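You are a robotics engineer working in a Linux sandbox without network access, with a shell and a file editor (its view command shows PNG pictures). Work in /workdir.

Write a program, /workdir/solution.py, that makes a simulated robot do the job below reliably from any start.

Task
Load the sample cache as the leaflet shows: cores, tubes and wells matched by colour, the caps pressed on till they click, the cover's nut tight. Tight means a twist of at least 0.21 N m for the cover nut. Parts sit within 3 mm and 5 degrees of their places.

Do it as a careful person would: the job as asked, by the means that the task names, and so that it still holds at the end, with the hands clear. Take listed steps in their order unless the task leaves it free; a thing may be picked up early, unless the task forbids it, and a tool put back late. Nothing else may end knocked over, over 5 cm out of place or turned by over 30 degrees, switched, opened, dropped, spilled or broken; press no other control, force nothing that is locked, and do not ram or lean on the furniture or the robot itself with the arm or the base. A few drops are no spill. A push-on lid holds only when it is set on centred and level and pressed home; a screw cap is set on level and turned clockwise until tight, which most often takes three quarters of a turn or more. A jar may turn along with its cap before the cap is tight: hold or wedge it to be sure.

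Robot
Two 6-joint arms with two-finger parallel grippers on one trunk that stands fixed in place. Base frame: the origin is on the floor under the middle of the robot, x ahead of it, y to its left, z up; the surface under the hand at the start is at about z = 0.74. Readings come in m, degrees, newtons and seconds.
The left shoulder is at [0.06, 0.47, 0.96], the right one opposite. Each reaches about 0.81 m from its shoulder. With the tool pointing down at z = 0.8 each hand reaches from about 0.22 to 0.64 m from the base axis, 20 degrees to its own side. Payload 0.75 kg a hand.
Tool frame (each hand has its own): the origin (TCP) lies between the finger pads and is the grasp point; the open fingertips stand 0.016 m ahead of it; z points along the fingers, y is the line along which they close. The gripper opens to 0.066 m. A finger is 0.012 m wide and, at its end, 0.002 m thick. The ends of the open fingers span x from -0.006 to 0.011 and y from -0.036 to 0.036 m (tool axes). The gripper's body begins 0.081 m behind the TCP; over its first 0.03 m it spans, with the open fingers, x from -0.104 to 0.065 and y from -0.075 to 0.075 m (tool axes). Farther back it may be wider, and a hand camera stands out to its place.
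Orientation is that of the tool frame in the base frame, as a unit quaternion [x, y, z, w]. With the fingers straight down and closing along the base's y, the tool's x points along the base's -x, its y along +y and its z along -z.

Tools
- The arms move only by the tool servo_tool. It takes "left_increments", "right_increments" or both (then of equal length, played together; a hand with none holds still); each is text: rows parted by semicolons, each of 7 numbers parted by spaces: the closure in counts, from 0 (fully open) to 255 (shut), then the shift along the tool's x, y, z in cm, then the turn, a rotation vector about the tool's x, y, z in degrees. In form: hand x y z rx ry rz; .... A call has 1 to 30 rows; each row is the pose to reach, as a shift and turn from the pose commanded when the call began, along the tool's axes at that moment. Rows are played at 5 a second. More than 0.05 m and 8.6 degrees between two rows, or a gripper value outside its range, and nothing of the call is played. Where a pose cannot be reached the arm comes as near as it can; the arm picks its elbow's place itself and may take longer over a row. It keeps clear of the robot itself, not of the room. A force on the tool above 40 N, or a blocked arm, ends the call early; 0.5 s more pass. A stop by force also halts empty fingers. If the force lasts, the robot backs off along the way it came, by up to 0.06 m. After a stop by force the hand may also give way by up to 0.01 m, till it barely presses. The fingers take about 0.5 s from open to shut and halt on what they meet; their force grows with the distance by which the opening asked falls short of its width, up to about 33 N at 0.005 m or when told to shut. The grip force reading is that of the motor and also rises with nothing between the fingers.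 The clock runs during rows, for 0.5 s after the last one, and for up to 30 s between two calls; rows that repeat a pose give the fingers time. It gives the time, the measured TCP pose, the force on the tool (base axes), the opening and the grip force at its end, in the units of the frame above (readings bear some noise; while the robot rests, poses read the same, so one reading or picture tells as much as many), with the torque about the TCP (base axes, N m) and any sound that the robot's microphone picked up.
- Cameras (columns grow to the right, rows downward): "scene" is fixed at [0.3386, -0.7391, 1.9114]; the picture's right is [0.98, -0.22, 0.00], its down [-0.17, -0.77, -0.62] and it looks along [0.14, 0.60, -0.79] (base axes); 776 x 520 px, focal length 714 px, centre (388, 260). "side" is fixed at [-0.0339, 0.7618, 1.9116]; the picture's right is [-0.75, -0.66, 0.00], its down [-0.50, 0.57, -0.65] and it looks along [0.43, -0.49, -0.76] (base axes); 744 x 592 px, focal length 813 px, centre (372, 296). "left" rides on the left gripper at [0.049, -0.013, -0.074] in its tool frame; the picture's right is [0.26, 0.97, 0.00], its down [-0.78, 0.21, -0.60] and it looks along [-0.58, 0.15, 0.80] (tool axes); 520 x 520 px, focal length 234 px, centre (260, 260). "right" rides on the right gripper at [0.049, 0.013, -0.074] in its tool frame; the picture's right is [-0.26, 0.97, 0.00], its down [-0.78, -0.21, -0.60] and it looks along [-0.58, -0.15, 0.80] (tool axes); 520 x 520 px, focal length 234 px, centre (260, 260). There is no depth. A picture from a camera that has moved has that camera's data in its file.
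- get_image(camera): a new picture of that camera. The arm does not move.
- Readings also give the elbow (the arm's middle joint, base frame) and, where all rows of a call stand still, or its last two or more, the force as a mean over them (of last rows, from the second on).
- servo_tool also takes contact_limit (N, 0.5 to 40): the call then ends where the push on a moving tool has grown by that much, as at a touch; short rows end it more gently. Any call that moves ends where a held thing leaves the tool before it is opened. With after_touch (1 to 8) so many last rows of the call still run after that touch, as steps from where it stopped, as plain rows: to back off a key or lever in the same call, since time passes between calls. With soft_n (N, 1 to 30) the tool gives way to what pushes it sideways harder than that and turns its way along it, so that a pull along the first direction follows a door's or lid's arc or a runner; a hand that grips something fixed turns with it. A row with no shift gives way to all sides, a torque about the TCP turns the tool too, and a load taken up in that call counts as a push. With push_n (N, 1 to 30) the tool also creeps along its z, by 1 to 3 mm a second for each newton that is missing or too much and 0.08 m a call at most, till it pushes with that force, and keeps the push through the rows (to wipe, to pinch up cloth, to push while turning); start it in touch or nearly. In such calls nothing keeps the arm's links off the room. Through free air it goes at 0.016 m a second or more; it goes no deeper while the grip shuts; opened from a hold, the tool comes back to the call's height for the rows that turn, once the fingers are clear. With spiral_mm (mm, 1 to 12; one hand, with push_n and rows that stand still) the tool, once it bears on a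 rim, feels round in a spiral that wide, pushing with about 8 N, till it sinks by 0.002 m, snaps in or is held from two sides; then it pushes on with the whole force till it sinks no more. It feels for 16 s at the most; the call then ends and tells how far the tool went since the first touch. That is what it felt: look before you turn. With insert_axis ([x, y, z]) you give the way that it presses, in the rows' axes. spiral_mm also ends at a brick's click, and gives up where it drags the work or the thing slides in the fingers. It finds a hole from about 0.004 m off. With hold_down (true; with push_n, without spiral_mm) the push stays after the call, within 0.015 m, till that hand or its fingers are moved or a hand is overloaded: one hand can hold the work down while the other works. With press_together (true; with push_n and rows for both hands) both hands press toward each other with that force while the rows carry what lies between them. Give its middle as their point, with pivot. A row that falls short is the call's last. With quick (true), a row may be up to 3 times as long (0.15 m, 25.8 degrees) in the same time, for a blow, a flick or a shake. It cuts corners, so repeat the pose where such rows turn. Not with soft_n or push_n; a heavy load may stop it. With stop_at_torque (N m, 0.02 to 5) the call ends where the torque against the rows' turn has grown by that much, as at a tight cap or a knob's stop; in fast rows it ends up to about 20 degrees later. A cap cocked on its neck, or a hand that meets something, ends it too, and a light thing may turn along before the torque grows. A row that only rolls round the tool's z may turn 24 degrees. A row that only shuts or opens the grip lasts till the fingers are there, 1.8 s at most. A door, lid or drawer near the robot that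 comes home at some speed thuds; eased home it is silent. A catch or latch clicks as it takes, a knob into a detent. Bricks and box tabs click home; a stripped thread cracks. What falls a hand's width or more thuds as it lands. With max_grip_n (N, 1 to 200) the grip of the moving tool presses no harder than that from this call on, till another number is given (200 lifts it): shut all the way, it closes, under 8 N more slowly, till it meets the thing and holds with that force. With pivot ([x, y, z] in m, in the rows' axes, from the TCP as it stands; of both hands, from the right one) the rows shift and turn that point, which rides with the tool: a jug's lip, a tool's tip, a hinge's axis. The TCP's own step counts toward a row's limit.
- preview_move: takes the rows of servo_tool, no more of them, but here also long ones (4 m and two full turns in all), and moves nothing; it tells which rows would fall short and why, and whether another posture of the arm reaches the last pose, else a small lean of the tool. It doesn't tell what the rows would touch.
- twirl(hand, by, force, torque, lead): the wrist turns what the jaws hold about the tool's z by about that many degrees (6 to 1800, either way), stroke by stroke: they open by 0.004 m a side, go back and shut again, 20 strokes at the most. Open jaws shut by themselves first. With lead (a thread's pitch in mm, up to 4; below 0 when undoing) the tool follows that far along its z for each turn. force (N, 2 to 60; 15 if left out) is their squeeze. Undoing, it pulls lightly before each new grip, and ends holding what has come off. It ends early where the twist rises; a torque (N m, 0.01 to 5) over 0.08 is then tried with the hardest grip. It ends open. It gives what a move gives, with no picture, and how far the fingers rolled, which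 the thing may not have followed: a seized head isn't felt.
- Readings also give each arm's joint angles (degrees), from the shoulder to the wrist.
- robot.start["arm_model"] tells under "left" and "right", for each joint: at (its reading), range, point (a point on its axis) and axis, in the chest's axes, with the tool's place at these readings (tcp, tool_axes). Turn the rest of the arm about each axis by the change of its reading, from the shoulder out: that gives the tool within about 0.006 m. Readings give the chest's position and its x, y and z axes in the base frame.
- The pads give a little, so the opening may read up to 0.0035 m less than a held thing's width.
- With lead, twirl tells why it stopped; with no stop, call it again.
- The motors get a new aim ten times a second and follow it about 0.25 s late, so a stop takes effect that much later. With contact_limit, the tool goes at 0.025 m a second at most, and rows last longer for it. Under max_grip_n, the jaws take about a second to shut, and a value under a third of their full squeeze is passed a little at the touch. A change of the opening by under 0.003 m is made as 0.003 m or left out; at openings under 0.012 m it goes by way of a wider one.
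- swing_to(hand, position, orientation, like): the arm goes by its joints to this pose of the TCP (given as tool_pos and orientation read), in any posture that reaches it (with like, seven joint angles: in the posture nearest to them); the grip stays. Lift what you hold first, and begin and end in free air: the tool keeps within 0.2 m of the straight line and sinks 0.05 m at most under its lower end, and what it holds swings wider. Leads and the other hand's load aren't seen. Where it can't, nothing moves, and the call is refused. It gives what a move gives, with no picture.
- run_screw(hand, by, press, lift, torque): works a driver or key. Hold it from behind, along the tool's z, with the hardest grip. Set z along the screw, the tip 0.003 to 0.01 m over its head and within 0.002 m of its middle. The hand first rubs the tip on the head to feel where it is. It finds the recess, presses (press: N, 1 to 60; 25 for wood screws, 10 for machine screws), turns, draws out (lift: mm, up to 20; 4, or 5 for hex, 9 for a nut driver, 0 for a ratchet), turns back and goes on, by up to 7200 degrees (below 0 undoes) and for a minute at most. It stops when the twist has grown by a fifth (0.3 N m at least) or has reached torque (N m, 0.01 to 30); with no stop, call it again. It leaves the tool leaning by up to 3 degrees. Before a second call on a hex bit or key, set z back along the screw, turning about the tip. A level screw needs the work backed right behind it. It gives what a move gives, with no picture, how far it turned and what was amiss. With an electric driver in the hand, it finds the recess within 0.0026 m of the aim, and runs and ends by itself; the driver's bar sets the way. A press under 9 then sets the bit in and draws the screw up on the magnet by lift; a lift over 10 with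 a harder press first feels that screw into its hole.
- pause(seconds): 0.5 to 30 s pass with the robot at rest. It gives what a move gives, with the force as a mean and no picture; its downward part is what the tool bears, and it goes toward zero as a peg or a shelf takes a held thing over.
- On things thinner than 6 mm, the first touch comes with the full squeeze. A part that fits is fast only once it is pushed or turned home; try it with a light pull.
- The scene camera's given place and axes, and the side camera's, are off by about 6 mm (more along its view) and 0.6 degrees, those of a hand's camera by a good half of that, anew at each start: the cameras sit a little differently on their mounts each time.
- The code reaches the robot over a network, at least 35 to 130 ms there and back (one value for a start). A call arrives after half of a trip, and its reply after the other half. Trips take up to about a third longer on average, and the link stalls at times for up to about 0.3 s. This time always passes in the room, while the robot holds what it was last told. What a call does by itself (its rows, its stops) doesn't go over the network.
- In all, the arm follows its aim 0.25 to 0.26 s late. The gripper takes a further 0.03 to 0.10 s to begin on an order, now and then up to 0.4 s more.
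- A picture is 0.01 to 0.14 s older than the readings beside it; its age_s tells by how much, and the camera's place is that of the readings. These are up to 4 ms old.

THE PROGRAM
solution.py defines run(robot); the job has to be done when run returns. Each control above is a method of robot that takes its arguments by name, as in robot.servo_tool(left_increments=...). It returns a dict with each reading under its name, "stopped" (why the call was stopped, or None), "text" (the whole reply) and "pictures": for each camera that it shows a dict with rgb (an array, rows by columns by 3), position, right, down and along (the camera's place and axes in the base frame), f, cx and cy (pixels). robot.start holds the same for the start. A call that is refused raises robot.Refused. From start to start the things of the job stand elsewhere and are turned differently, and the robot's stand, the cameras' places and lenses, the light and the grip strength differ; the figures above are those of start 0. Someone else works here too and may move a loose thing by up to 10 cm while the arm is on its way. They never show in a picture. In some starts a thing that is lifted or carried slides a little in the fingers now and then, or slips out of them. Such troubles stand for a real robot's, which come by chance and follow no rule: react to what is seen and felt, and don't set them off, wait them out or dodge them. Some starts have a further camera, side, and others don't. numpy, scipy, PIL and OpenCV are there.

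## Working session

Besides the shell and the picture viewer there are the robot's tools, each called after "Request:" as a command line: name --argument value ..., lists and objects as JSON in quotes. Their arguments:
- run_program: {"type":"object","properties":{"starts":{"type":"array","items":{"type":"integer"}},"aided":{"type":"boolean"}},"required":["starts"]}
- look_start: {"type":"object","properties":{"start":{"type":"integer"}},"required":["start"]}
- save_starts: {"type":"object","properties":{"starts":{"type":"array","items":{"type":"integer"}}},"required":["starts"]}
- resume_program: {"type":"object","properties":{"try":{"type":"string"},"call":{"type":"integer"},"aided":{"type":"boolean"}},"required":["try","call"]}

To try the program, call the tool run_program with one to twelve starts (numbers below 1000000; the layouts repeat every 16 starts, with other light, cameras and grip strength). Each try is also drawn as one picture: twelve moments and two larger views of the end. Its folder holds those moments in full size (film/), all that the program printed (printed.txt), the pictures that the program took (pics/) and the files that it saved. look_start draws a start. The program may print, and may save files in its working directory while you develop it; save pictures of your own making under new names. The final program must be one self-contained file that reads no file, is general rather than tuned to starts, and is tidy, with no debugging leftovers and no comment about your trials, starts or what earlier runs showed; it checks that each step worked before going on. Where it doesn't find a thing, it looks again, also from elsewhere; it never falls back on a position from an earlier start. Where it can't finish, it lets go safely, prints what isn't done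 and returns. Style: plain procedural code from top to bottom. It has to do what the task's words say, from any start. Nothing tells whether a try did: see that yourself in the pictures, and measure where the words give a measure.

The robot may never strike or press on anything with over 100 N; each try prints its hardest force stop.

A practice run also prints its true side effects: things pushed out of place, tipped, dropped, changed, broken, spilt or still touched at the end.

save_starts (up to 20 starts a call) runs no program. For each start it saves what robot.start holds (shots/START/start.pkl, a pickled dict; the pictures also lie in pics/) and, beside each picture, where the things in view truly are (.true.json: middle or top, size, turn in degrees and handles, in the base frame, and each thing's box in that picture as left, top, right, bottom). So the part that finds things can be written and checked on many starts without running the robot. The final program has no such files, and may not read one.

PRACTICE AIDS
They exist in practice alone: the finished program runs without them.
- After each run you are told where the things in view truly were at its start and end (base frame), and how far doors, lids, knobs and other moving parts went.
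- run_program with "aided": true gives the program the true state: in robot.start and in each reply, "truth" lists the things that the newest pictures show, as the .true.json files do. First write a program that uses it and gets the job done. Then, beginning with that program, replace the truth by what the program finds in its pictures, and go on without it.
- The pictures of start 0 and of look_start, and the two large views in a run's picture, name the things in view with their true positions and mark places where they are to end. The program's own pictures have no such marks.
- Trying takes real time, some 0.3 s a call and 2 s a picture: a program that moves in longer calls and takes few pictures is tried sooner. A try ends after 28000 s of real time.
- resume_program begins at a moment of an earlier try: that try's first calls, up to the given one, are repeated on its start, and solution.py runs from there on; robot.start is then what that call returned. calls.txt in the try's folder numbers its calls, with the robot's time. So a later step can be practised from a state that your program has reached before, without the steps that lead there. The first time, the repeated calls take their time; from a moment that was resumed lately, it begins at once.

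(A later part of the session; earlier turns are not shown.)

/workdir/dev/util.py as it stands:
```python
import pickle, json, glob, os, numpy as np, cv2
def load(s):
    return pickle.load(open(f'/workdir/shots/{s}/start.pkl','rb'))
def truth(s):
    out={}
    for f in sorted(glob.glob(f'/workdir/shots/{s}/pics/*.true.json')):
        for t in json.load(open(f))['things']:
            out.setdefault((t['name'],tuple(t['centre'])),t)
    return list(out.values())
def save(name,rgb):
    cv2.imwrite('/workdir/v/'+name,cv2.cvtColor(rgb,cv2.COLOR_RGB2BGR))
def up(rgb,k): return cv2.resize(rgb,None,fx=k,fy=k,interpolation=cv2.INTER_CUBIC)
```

View /workdir/v/scenes0.png

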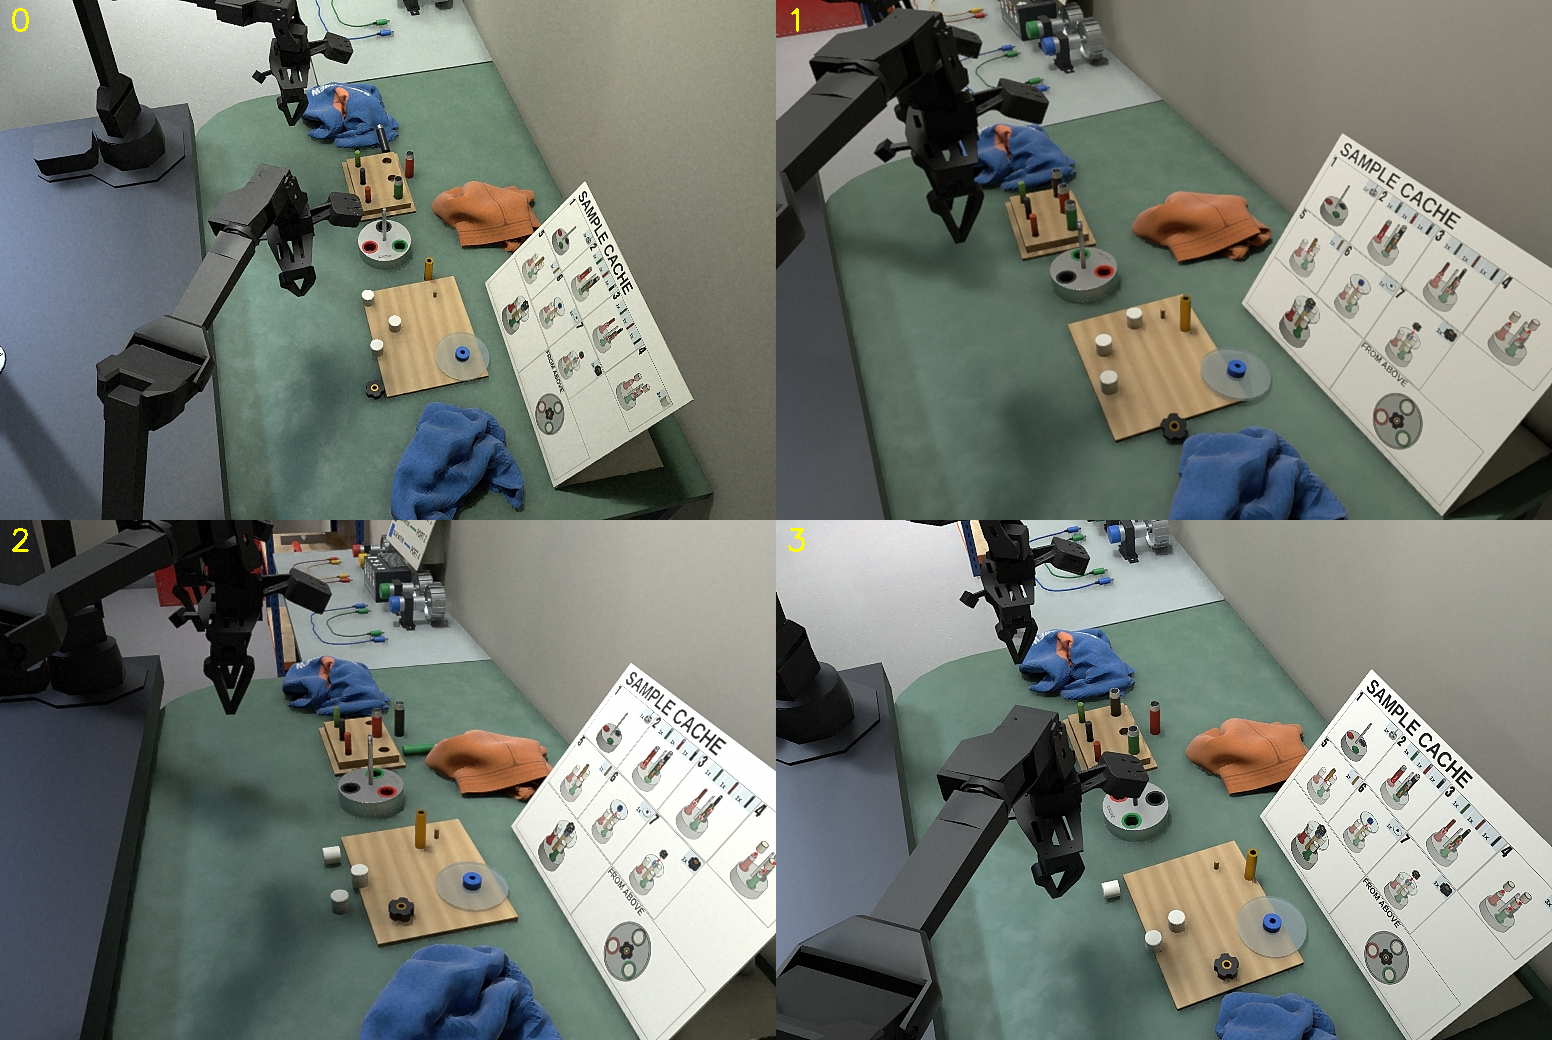

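View /workdir/v/scenes1.png

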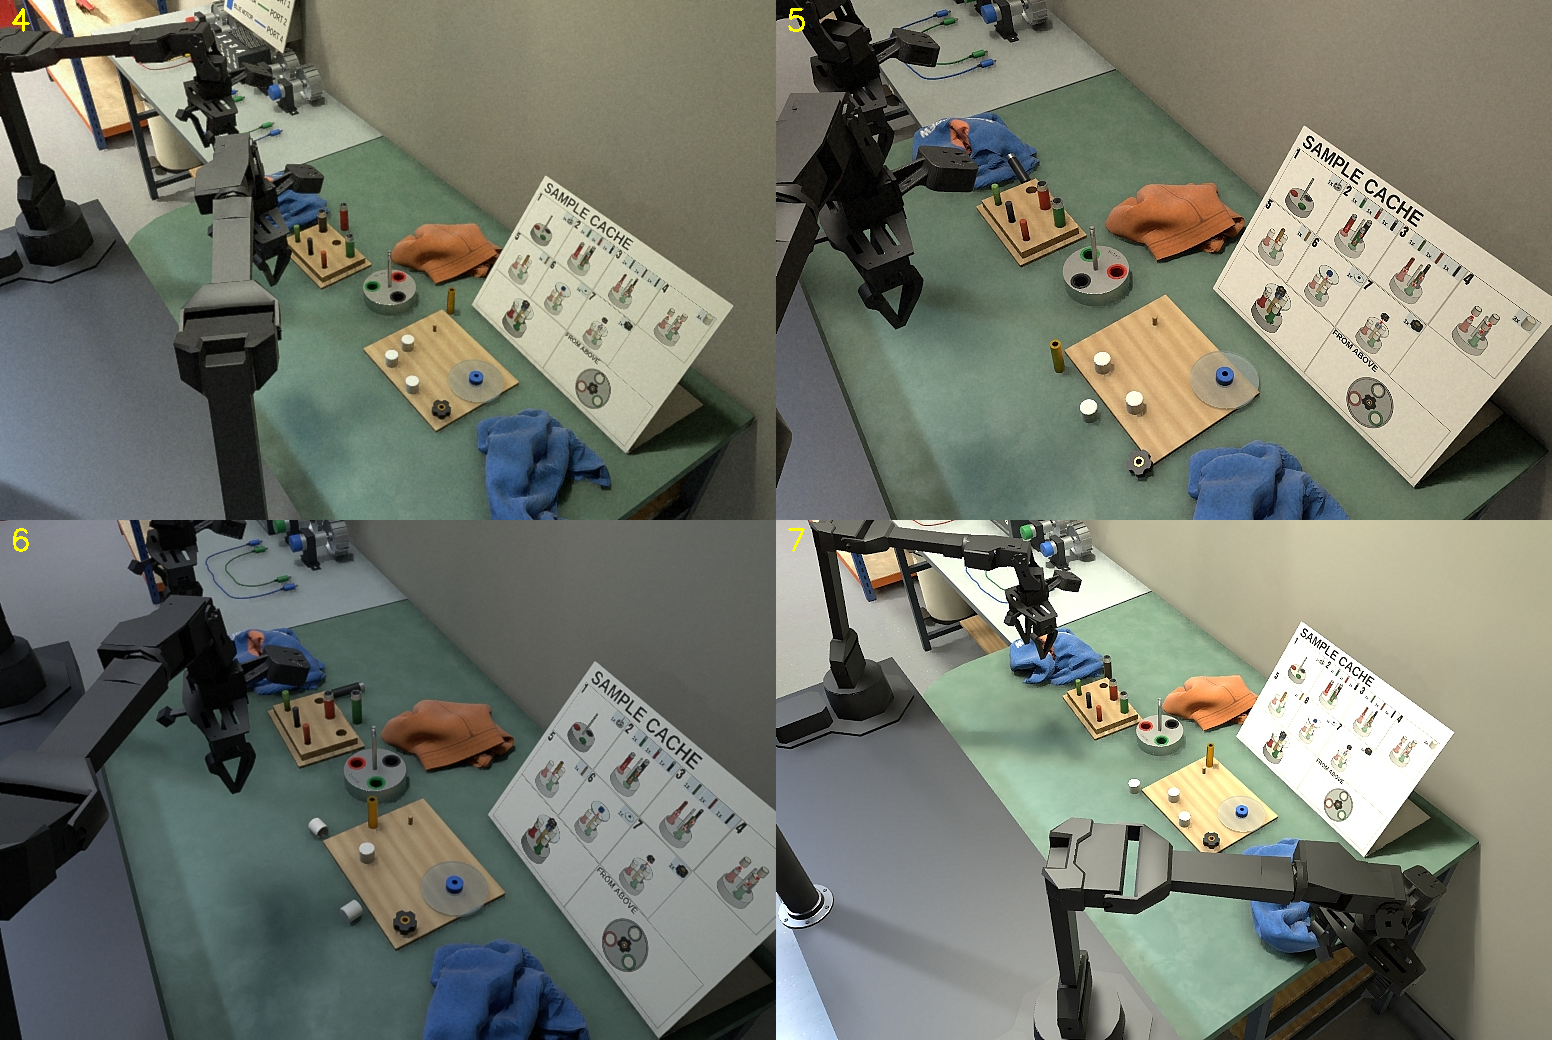

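View /workdir/v/scenes2.png

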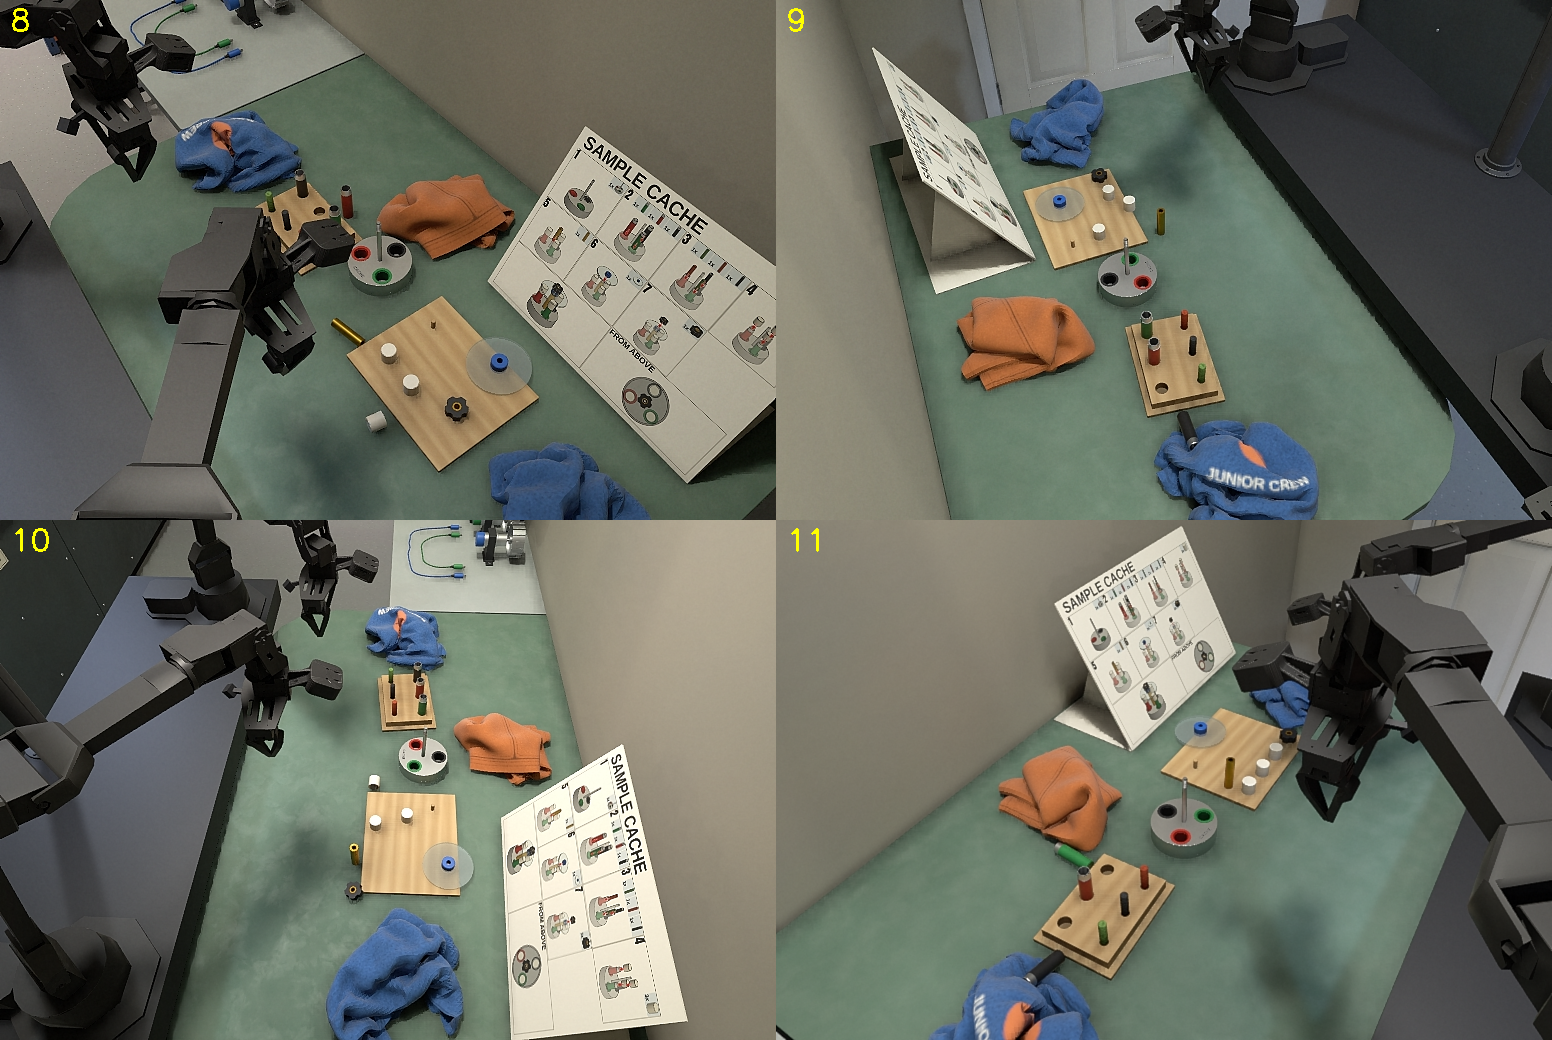

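View /workdir/v/scenes3.png

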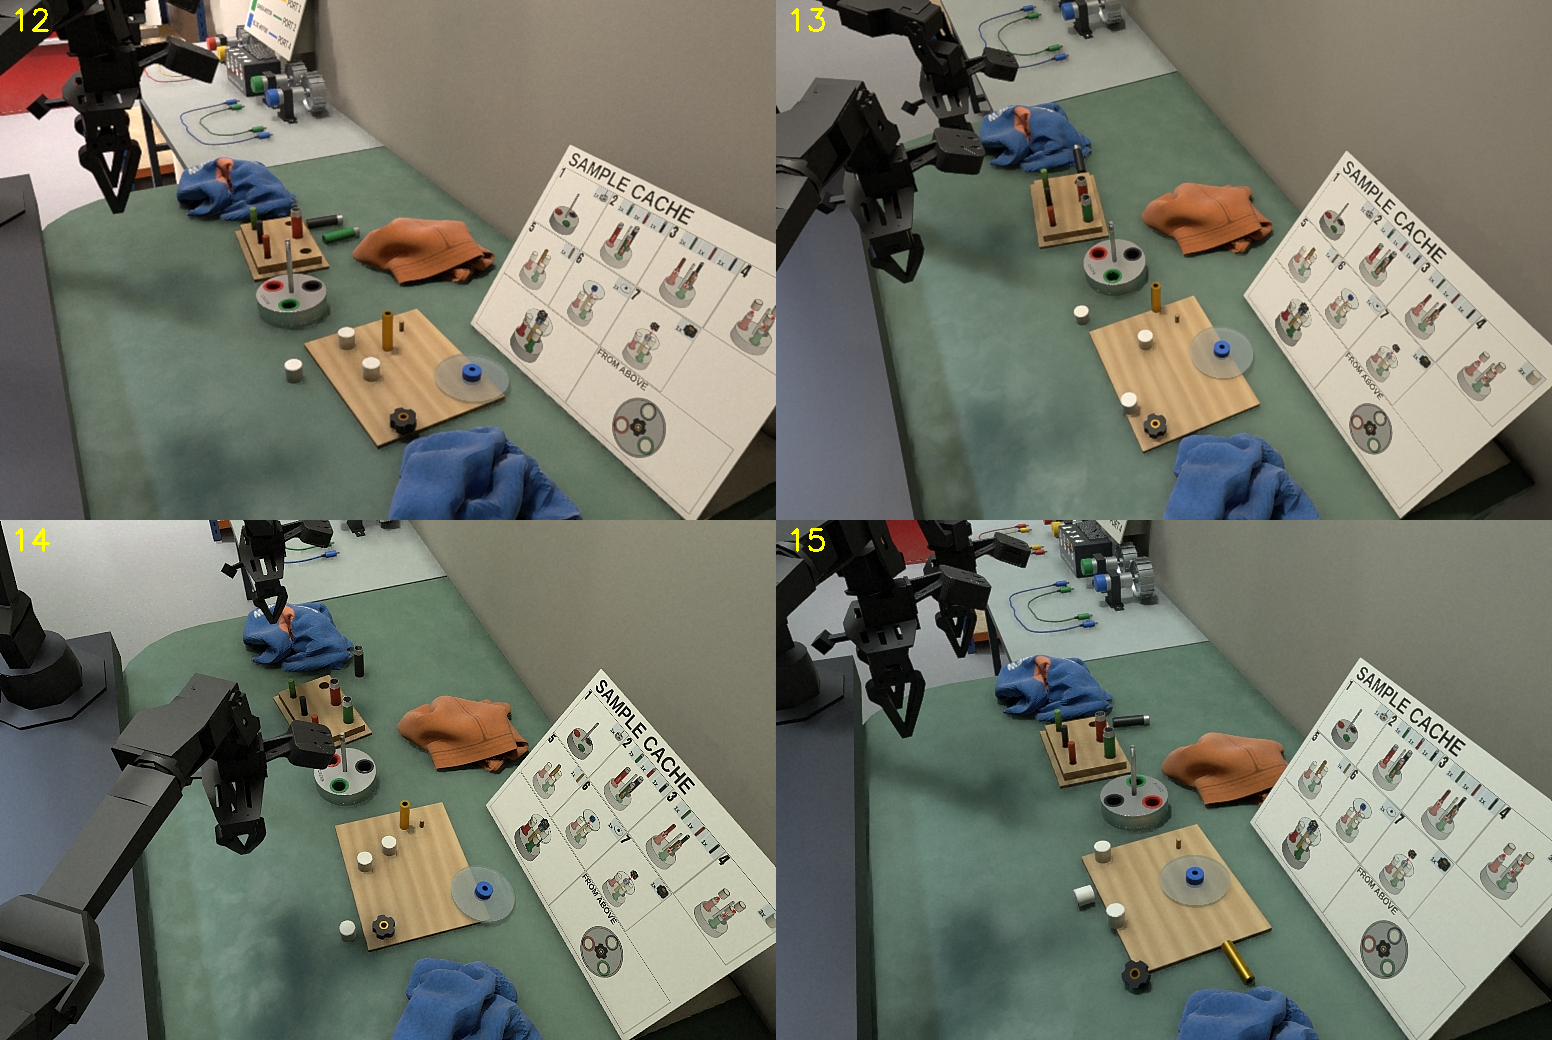

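```bash
cd /workdir; python3 - <<'EOF'
import sys; sys.path.insert(0,'dev')
from util import *
ims=[]
for s in (2,5,12,13):
    st=load(s); im=st['pictures']['side']['rgb'].copy(); ims.append(im)
save('sides.png',np.vstack([np.hstack(ims[:2]),np.hstack(ims[2:])]))
im=load(5)['pictures']['scene']['rgb']
save('leaf.png',up(im[110:500,420:776],3.5))
EOF
```

```text
(no output)
```

View /workdir/v/sides.png

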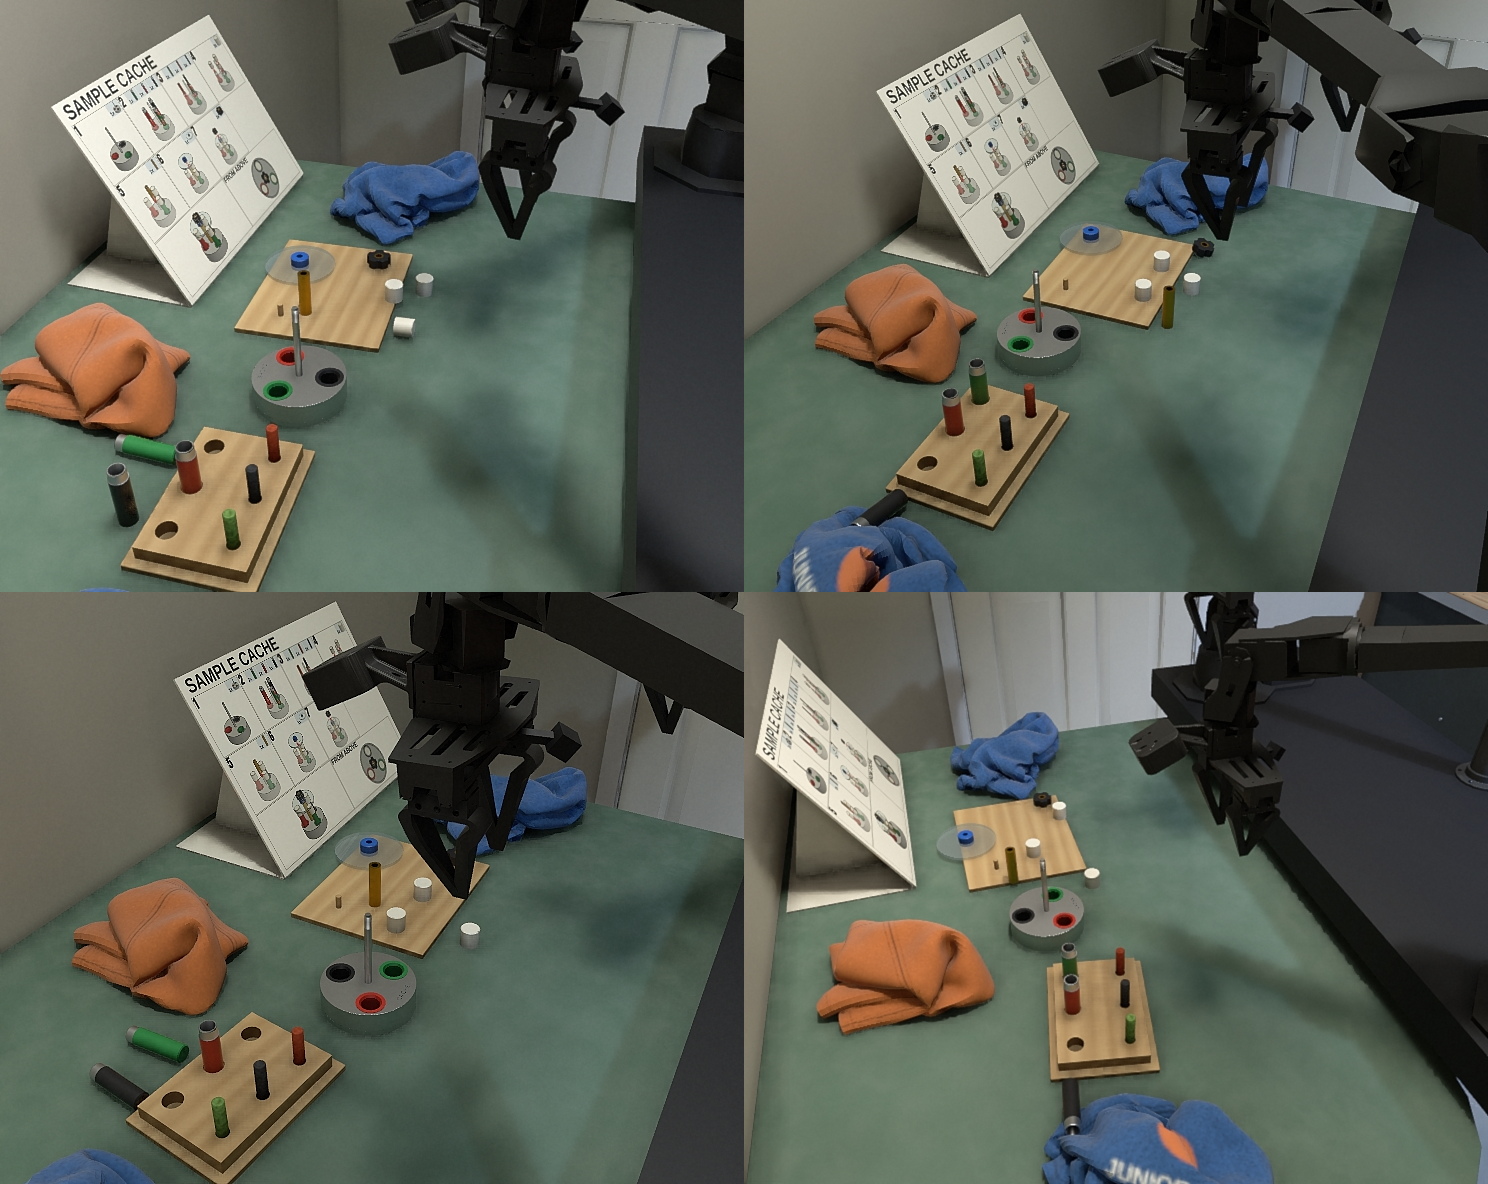

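View /workdir/v/leaf.png

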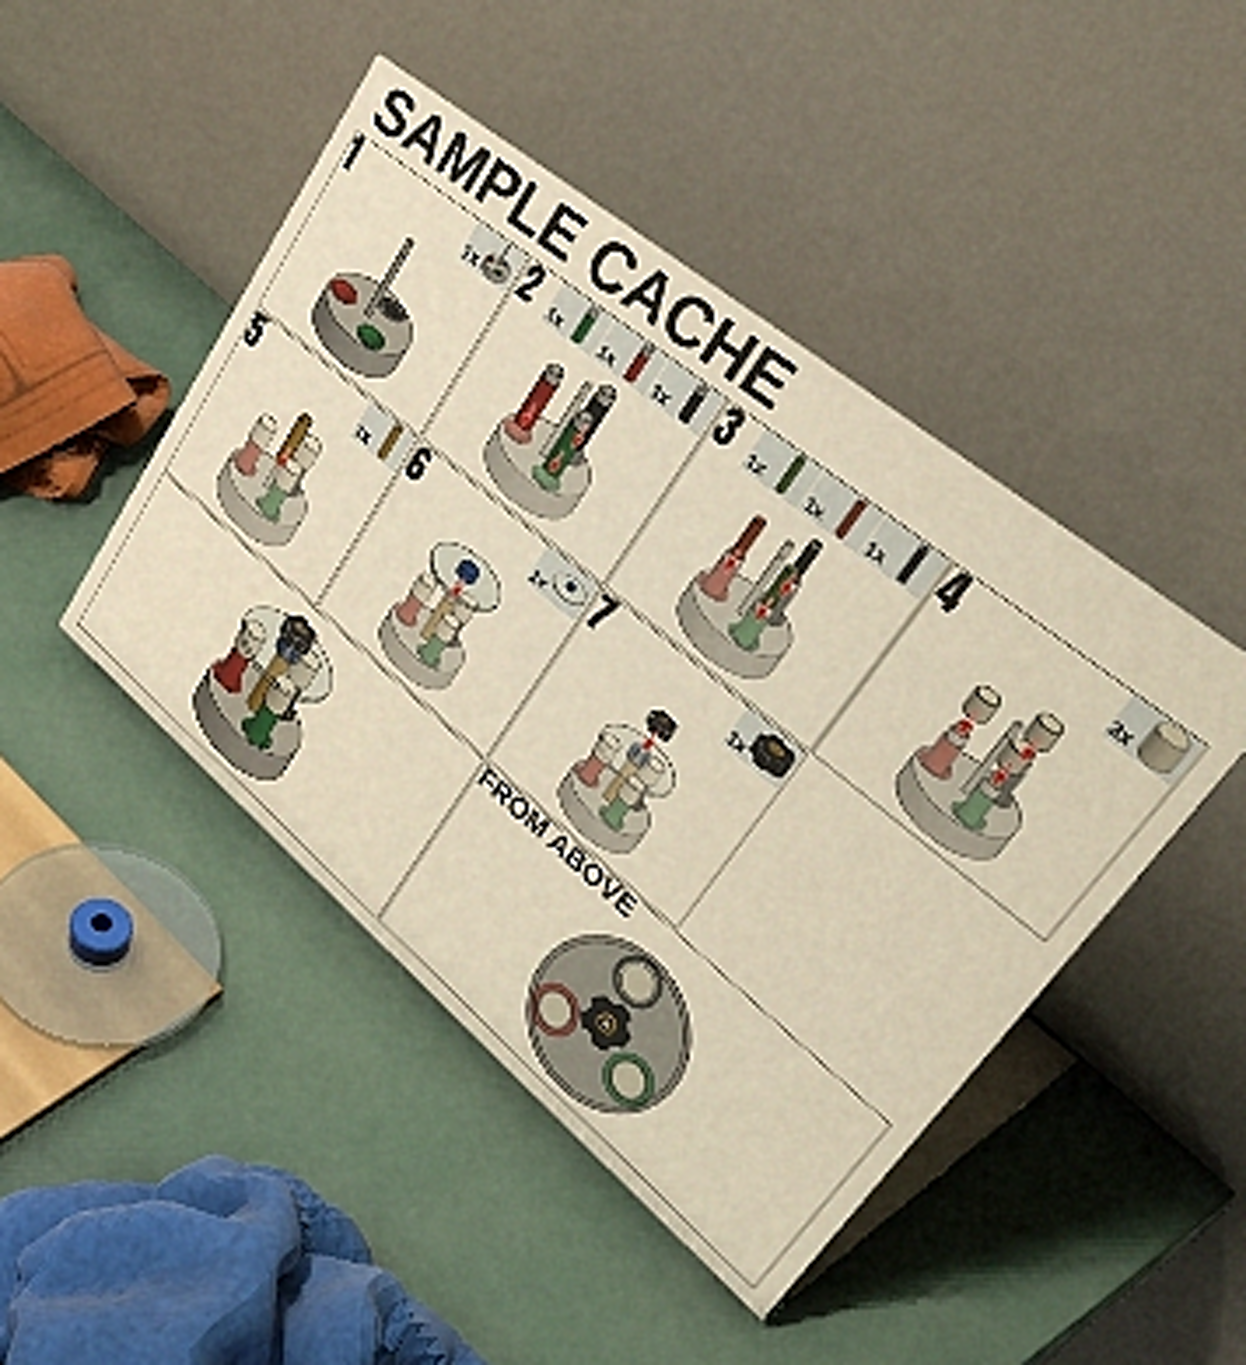

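```bash
cd /workdir; cat > solution.py <<'EOF'
import numpy as np, time, pickle, os, sys
from scipy.spatial.transform import Rotation as Rot

def tool_R(az, tilt, roll=0):
    R0=np.array([[-1,0,0],[0,1,0],[0,0,-1.]])
    return Rot.from_euler('z',az,degrees=True).as_matrix()@Rot.from_euler('y',-tilt,degrees=True).as_matrix()@R0@Rot.from_euler('z',roll,degrees=True).as_matrix()

def run(robot):
    log=[]
    print(os.getcwd(), sys.version, os.cpu_count(), os.path.exists('/workdir/dev/util.py'))
    def rec(tag,r):
        print('##',tag,time.time()-t0); print(r['text']); print([k for k in r if k!='text'], list(r.get('pictures',{})))
        log.append((tag,r))
        return r
    t0=time.time()
    print([k for k in robot.start])
    rec('prev',robot.preview_move(left_increments='0 0 0 5 0 0 0; 0 -40 0 5 0 0 0'))
    rec('still',robot.servo_tool(left_increments='0 0 0 0 0 0 0'))
    rec('x-2',robot.servo_tool(left_increments='0 -2 0 0 0 0 0'))
    rec('pause',robot.pause(seconds=1))
    for i in range(6):
        r=robot.servo_tool(left_increments='0 0.1 0 0 0 0 0'); print(r['time'],r['left_tool_pos'],r['left_orientation'],r['left_joint angles'],r['left_wrist_force'],time.time()-t0)
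    for i in range(6):
        r=robot.servo_tool(left_increments='0 0 0.1 0 0 0 0'); print(r['time'],r['left_tool_pos'],r['left_orientation'],r['left_joint angles'],r['left_wrist_force'],time.time()-t0)
    for i in range(6):
        r=robot.servo_tool(left_increments='0 0 0 -0.1 0 0 0'); print(r['time'],r['left_tool_pos'],r['left_orientation'],r['left_joint angles'],r['left_wrist_force'],time.time()-t0)
    def swing(h,p,R):
        r=robot.swing_to(hand=h,position=[float(v) for v in p],orientation=Rot.from_matrix(R).as_quat().tolist())
        return r
    rec('swing',swing('left',[0.52,0.17,0.90],tool_R(-33,0)))
    rec('img',robot.get_image(camera='left'))
    rec('swing',swing('left',[0.49,0.19,0.83],tool_R(-33,0)))
    rec('img',robot.get_image(camera='left'))
    rec('swing',swing('left',[0.49,0.19,0.90],tool_R(-33,0)))
    rec('swing',swing('left',[0.57,0.29,0.86],tool_R(-20,0)))
    rec('img',robot.get_image(camera='left'))
    rec('swing',swing('right',[0.47,-0.12,0.82],tool_R(40,0)))
    rec('img',robot.get_image(camera='right'))
    rec('swing',swing('right',[0.60,-0.135,0.81],tool_R(32,25)))
    rec('img',robot.get_image(camera='right'))
    rec('img',robot.get_image(camera='scene'))
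    pickle.dump(log,open('log.pkl','wb'))
EOF
```

```text
(no output)
```

Request:
run_program --starts '[0]' --aided true

```text
start 0: the program ran to its end; ended at 27 s after 34 calls; force stops 0; side effects: none; picture: runs/002_start0/film.png
truly, at the start (base frame, m): cache base middle [0.534, 0.162, 0.803], turned -10.0 degrees; black tube middle [0.598, 0.466, 0.759], turned -54.0 degrees; black basalt core middle [0.525, 0.335, 0.777], turned 90.0 degrees; red tube middle [0.635, 0.356, 0.775], turned 93.0 degrees; red sandstone core middle [0.525, 0.28, 0.777], turned 90.0 degrees; green tube middle [0.591, 0.28, 0.783], turned 90.0 degrees; green olivine core middle [0.525, 0.39, 0.777], turned 90.0 degrees; brass spacer middle [0.602, 0.069, 0.77], turned 2.0 degrees; cache cover middle [0.616, -0.122, 0.756], turned 1.0 degrees; seal cap middle [0.473, 0.037, 0.76], turned -137.0 degrees; seal cap middle [0.51, -0.032, 0.76], turned -177.0 degrees; seal cap middle [0.466, -0.075, 0.76], turned 107.0 degrees; cover nut middle [0.445, -0.151, 0.748], turned -85.0 degrees; core holder middle [0.558, 0.335, 0.752], turned -90.0 degrees; cap board middle [0.558, -0.055, 0.753], turned -90.0 degrees; blue t-shirt middle [0.54, 0.562, 0.767], its own corners (two of the hem, then the upper outer ends) [[0.643, 0.514, 0.742], [0.543, 0.624, 0.741], [0.543, 0.603, 0.76], [0.576, 0.482, 0.741]], the middle of its top edge [0.472, 0.583, 0.745], 21% lying open
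truly, at the end (base frame, m): cache base middle [0.534, 0.162, 0.803], turned -10.0 degrees; black tube middle [0.598, 0.466, 0.759], turned -54.0 degrees; black basalt core middle [0.525, 0.335, 0.777], turned 90.0 degrees; red tube middle [0.635, 0.356, 0.775], turned 93.0 degrees; red sandstone core middle [0.525, 0.28, 0.777], turned 90.0 degrees; green tube middle [0.591, 0.28, 0.783], turned 90.0 degrees; green olivine core middle [0.525, 0.39, 0.777], turned 90.0 degrees; brass spacer middle [0.602, 0.069, 0.77], turned 2.0 degrees; cache cover middle [0.616, -0.122, 0.756], turned 1.0 degrees; seal cap middle [0.473, 0.037, 0.76], turned -137.0 degrees; seal cap middle [0.51, -0.032, 0.76], turned -177.0 degrees; seal cap middle [0.466, -0.075, 0.76], turned 107.0 degrees; cover nut middle [0.445, -0.151, 0.748], turned -85.0 degrees; cap board middle [0.558, -0.055, 0.753], turned -90.0 degrees; core holder middle [0.558, 0.335, 0.752], turned -90.0 degrees; cache leaflet middle [0.797, -0.183, 0.873], turned -92.0 degrees
] ['left']
## swing 26.368917226791382
time: 25.6
left_tool_pos: [0.5656, 0.2924, 0.8517]
left_orientation: [0.174, 0.985, 0.002, -0.013]
left_wrist_force: [-5.4, 1.7, 0.8]
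left_moment: [0.1, 0.13, -0.01]
left_grip_width: 0.066
left_grip_force: 0.0
left_joint angles: [19.3, 44.4, 0.0, 61.4, 0.0, 75.8, -0.7]
left_elbow: [0.2981, 0.386, 1.1329]
right_tool_pos: [0.4686, -0.1218, 0.8162]
right_orientation: [-0.339, 0.941, 0.0, -0.005]
right_wrist_force: [0.9, 0.6, 2.0]
right_moment: [-0.09, 0.13, -0.01]
right_grip_width: 0.066
right_grip_force: 0.0
right_joint angles: [40.4, 46.5, 0.0, 64.4, 0.2, 69.6, 0.6]
right_elbow: [0.257, -0.302, 1.1231]
chest position: [0.0001, -0.0002, 0.9599]
chest axes: [[1.0, 0.0, 0.0], [0.0, 1.0, 0.0], [0.0, 0.0, 1.0]]
['stopped', 'time', 'left_tool_pos', 'left_orientation', 'left_wrist_force', 'left_moment', 'left_grip_width', 'left_grip_force', 'left_joint angles', 'left_elbow', 'right_tool_pos', 'right_orientation', 'right_wrist_force', 'right_moment', 'right_grip_width', 'right_grip_force', 'right_joint angles', 'right_elbow', 'chest position', 'chest axes', 'truth', 'pictures'] []
## img 27.936697244644165
taken
['stopped', 'taken', 'truth', 'pictures'] ['right']
## swing 29.244513034820557
time: 27.1
left_tool_pos: [0.5658, 0.2923, 0.8517]
left_orientation: [0.174, 0.985, 0.002, -0.013]
left_wrist_force: [-4.4, 1.9, 0.6]
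left_moment: [0.05, 0.1, -0.04]
left_grip_width: 0.066
left_grip_force: 0.0
left_joint angles: [19.4, 44.4, 0.0, 61.4, 0.0, 75.8, -0.7]
left_elbow: [0.2981, 0.386, 1.1329]
right_tool_pos: [0.5951, -0.1407, 0.799]
right_orientation: [-0.268, 0.942, 0.054, 0.194]
right_wrist_force: [-7.4, -4.0, 3.1]
right_moment: [-0.06, 0.14, -0.01]
right_grip_width: 0.066
right_grip_force: 0.1
right_joint angles: [31.6, 51.9, 0.0, 60.8, 0.0, 44.1, -0.3]
right_elbow: [0.2919, -0.3269, 1.0979]
chest position: [0.0001, -0.0002, 0.9599]
chest axes: [[1.0, 0.0, 0.0], [0.0, 1.0, 0.0], [0.0, 0.0, 1.0]]
['stopped', 'time', 'left_tool_pos', 'left_orientation', 'left_wrist_force', 'left_moment', 'left_grip_width', 'left_grip_force', 'left_joint angles', 'left_elbow', 'right_tool_pos', 'right_orientation', 'right_wrist_force', 'right_moment', 'right_grip_width', 'right_grip_force', 'right_joint angles', 'right_elbow', 'chest position', 'chest axes', 'truth', 'pictures'] []
## img 30.23672318458557
taken
['stopped', 'taken', 'truth', 'pictures'] ['right']
## img 31.29894256591797
taken
['stopped', 'taken', 'truth', 'pictures'] ['scene']
```

```bash
cd /workdir; ls runs/002_start0 runs/002_start0/pics; cat runs/002_start0/calls.txt | head -40; grep -v -e '^right_' -e '^chest' -e "^\['stopped" runs/002_start0/printed.txt | head -130 | cut -c1-700
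```

```text
runs/002_start0:
calls.txt
film
film.png
log.pkl
pics
printed.txt
solution.py

runs/002_start0/pics:
000_left.json
000_left.png
000_right.json
000_right.png
000_scene.json
000_scene.png
000_side.json
000_side.png
027_left.json
027_left.png
030_left.json
030_left.png
033_left.json
033_left.png
036_right.json
036_right.png
038_right.json
038_right.png
039_scene.json
039_scene.png
1 0.1 s preview_move
2 1.0 s servo_tool
3 1.8 s servo_tool
4 3.4 s pause
5 4.3 s servo_tool
6 5.1 s servo_tool
7 6.0 s servo_tool
8 6.8 s servo_tool
9 7.6 s servo_tool
10 8.5 s servo_tool
11 9.3 s servo_tool
12 10.2 s servo_tool
13 11.1 s servo_tool
14 11.9 s servo_tool
15 12.8 s servo_tool
16 13.6 s servo_tool
17 14.4 s servo_tool
18 15.3 s servo_tool
19 16.1 s servo_tool
20 17.0 s servo_tool
21 17.8 s servo_tool
22 18.6 s servo_tool
23 20.3 s swing_to
24 20.4 s get_image
25 21.7 s swing_to
26 21.8 s get_image
27 22.8 s swing_to
28 23.9 s swing_to
29 24.1 s get_image
30 25.6 s swing_to
31 25.7 s get_image
32 27.1 s swing_to
33 27.2 s get_image
34 27.4 s get_image
/workdir/runs/002_start0 3.13.15 (main, Aug  5 2026, 12:25:43) [GCC 15.3.0] 2 True
## prev 0.3649861812591553
left hand would fall short: row 2 (row 2: the arm is stretched; short by 0.196 m and 0.0 degrees; no clear posture reaches the last pose from here)
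## still 1.0897092819213867
time: 1.0
left_tool_pos: [0.3916, 0.302, 1.0297]
left_orientation: [0.001, 1.0, 0.002, -0.008]
left_wrist_force: [0.4, -0.5, 1.4]
left_mean force: [0.97, -0.85, 0.74]
left_moment: [0.07, 0.08, 0.03]
left_grip_width: 0.066
left_grip_force: 0.2
left_joint angles: [26.8, 3.2, 0.0, 91.9, 0.2, 85.8, 26.6]
left_elbow: [0.1281, 0.4361, 1.2559]
left joints allow a turn about the tool's z of: [200.0, -140.0]
## x-2 1.921008586883545
time: 1.8
left_tool_pos: [0.4097, 0.3037, 1.0292]
left_orientation: [0.0, 1.0, 0.001, -0.006]
left_wrist_force: [-5.3, 1.7, -3.6]
left_moment: [-0.05, -0.18, 0.0]
left_grip_width: 0.066
left_grip_force: 0.0
left_joint angles: [25.4, 6.0, 0.0, 88.4, 0.2, 86.4, 25.3]
left_elbow: [0.1421, 0.431, 1.252]
left joints allow a turn about the tool's z of: [200.0, -150.0]
## pause 3.0834405422210693
time: 3.4
left_tool_pos: [0.4102, 0.3035, 1.0296]
left_orientation: [0.0, 1.0, 0.001, -0.006]
left_wrist_force: [-5.5, 2.5, -2.9]
left_mean force: [-5.02, 2.16, -2.7]
left_moment: [-0.04, -0.2, 0.03]
left_grip_width: 0.066
left_grip_force: 0.2
left_joint angles: [25.3, 6.1, 0.0, 88.2, 0.2, 86.4, 25.2]
left_elbow: [0.1421, 0.431, 1.252]
4.3 [0.4102, 0.3032, 1.0299] [0.0, 1.0, 0.001, -0.006] [25.3, 6.1, 0.0, 88.2, 0.2, 86.4, 25.2] [-3.6, 2.0, -1.6] 3.7272894382476807
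5.1 [0.4102, 0.3032, 1.03] [0.0, 1.0, 0.001, -0.006] [25.3, 6.1, 0.0, 88.1, 0.2, 86.4, 25.2] [-1.8, 1.0, -0.7] 4.433608055114746
6.0 [0.4102, 0.3031, 1.03] [0.0, 1.0, 0.001, -0.006] [25.4, 6.1, 0.0, 88.1, 0.2, 86.4, 25.3] [1.2, -0.5, -0.5] 5.779699802398682
6.8 [0.41, 0.3027, 1.0299] [0.0, 1.0, 0.001, -0.006] [25.4, 6.1, 0.0, 88.1, 0.2, 86.4, 25.4] [2.1, -0.9, 1.2] 6.4427878856658936
7.6 [0.4094, 0.303, 1.029] [0.0, 1.0, 0.002, -0.007] [25.4, 6.1, 0.0, 88.3, 0.2, 86.4, 25.4] [4.5, -1.7, 1.7] 7.152743339538574
8.5 [0.4088, 0.3024, 1.0282] [0.0, 1.0, 0.002, -0.009] [25.5, 6.1, 0.0, 88.5, 0.2, 86.4, 25.5] [4.9, -1.7, 1.8] 7.763120651245117
9.3 [0.408, 0.3027, 1.0275] [0.0, 1.0, 0.003, -0.01] [25.5, 6.1, 0.0, 88.6, 0.3, 86.4, 25.5] [5.8, -3.1, 1.9] 8.494913578033447
10.2 [0.4079, 0.3027, 1.0275] [0.001, 1.0, 0.003, -0.01] [25.5, 6.1, 0.0, 88.7, 0.3, 86.4, 25.4] [4.6, -3.5, 1.2] 9.141607284545898
11.1 [0.4079, 0.3031, 1.0274] [0.002, 1.0, 0.003, -0.01] [25.5, 6.0, 0.0, 88.7, 0.3, 86.4, 25.3] [6.4, -2.8, 1.6] 10.413648128509521
11.9 [0.4072, 0.3044, 1.0263] [0.001, 1.0, 0.004, -0.011] [25.4, 6.0, 0.0, 89.0, 0.3, 86.4, 25.1] [6.9, -3.4, 2.0] 11.121317386627197
12.8 [0.4074, 0.3051, 1.0261] [0.002, 1.0, 0.004, -0.012] [25.3, 6.0, 0.0, 89.0, 0.3, 86.4, 25.0] [7.4, -3.1, 1.5] 11.893314123153687
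13.6 [0.4072, 0.306, 1.0259] [0.002, 1.0, 0.004, -0.012] [25.2, 5.9, 0.0, 89.2, 0.3, 86.4, 24.9] [6.0, -2.9, 1.3] 12.567962169647217
14.4 [0.4071, 0.3061, 1.0259] [0.002, 1.0, 0.004, -0.012] [25.1, 5.9, 0.0, 89.2, 0.3, 86.4, 24.9] [5.9, -3.4, 1.7] 13.235862255096436
15.3 [0.4071, 0.3062, 1.0259] [0.002, 1.0, 0.004, -0.012] [25.1, 5.9, 0.0, 89.2, 0.3, 86.4, 24.9] [2.7, -1.2, -0.8] 14.010566473007202
16.1 [0.4064, 0.3067, 1.026] [0.002, 1.0, 0.004, -0.014] [25.1, 5.9, 0.0, 89.2, 0.3, 86.6, 24.9] [1.9, -0.2, -1.4] 15.181261777877808
17.0 [0.4057, 0.3069, 1.0263] [0.002, 1.0, 0.004, -0.015] [25.1, 5.9, 0.0, 89.2, 0.3, 86.8, 24.9] [2.5, -1.4, -2.3] 15.89522671699524
17.8 [0.4056, 0.307, 1.0266] [0.002, 1.0, 0.004, -0.015] [25.1, 5.8, 0.0, 89.2, 0.3, 86.9, 24.9] [1.0, -0.5, -2.1] 16.564833164215088
18.6 [0.4053, 0.3073, 1.0274] [0.002, 1.0, 0.005, -0.017] [25.1, 5.8, 0.0, 89.1, 0.3, 87.1, 24.9] [-0.8, -0.6, -3.9] 17.200461864471436
## swing 18.56752371788025
time: 20.3
left_tool_pos: [0.5161, 0.1727, 0.8914]
left_orientation: [0.281, 0.959, 0.005, -0.013]
left_wrist_force: [-8.3, 4.4, -0.8]
left_moment: [0.04, 0.13, -0.01]
left_grip_width: 0.066
left_grip_force: 0.0
left_joint angles: [33.1, 44.5, 0.0, 53.5, 0.0, 83.7, 0.4]
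left_elbow: [0.2721, 0.3318, 1.1321]
## img 19.576605081558228
taken
## swing 21.01023006439209
time: 21.7
left_tool_pos: [0.4848, 0.1927, 0.8107]
left_orientation: [0.281, 0.959, 0.007, -0.02]
left_wrist_force: [7.4, -5.7, -2.3]
left_moment: [0.11, 0.15, 0.02]
left_grip_width: 0.066
left_grip_force: 0.1
left_joint angles: [33.1, 42.3, 0.0, 73.6, 0.0, 66.5, 0.4]
left_elbow: [0.266, 0.335, 1.1417]
## img 21.88091778755188
taken
## swing 22.865628480911255
time: 22.8
left_tool_pos: [0.4844, 0.1929, 0.8768]
left_orientation: [0.282, 0.959, 0.007, -0.022]
left_wrist_force: [0.7, 0.5, -3.5]
left_moment: [-0.07, -0.11, 0.02]
left_grip_width: 0.066
left_grip_force: 0.0
left_joint angles: [33.1, 37.2, 0.0, 69.5, 0.0, 76.0, 0.4]
left_elbow: [0.252, 0.345, 1.1628]
## swing 23.841779708862305
time: 23.9
left_tool_pos: [0.5665, 0.2969, 0.8519]
left_orientation: [0.168, 0.986, 0.004, -0.013]
left_wrist_force: [-8.1, 3.2, -0.3]
left_moment: [0.0, -0.03, -0.03]
left_grip_width: 0.066
left_grip_force: 0.1
left_joint angles: [19.0, 44.3, 0.0, 61.5, -0.2, 75.8, -0.4]
left_elbow: [0.2989, 0.3881, 1.1329]
## img 24.948151350021362
taken
## swing 26.368917226791382
time: 25.6
left_tool_pos: [0.5656, 0.2924, 0.8517]
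left_orientation: [0.174, 0.985, 0.002, -0.013]
left_wrist_force: [-5.4, 1.7, 0.8]
left_moment: [0.1, 0.13, -0.01]
left_grip_width: 0.066
left_grip_force: 0.0
left_joint angles: [19.3, 44.4, 0.0, 61.4, 0.0, 75.8, -0.7]
left_elbow: [0.2981, 0.386, 1.1329]
## img 27.936697244644165
taken
## swing 29.244513034820557
time: 27.1
left_tool_pos: [0.5658, 0.2923, 0.8517]
left_orientation: [0.174, 0.985, 0.002, -0.013]
left_wrist_force: [-4.4, 1.9, 0.6]
left_moment: [0.05, 0.1, -0.04]
left_grip_width: 0.066
left_grip_force: 0.0
left_joint angles: [19.4, 44.4, 0.0, 61.4, 0.0, 75.8, -0.7]
left_elbow: [0.2981, 0.386, 1.1329]
## img 30.23672318458557
taken
## img 31.29894256591797
taken
```

```bash
cd /workdir; python3 - <<'EOF'
import cv2,numpy as np
d='runs/002_start0/pics/'
ims=[cv2.imread(d+n+'.png') for n in ('027_left','030_left','033_left','036_right','038_right')]
ims.append(np.zeros_like(ims[0]))
cv2.imwrite('v/a.png',np.vstack([np.hstack(ims[:3]),np.hstack(ims[3:])]))
EOF
cat runs/002_start0/pics/030_left.json
```

```text
{"position": [0.4397, 0.2065, 0.8868], "right": [0.3077, 0.9514, 0.0121], "down": [0.7826, -0.2603, 0.5655], "along": [0.5411, -0.1646, -0.8247], "f": 233.8, "cx": 260.0, "cy": 260.0, "age_s": 0.024}
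```

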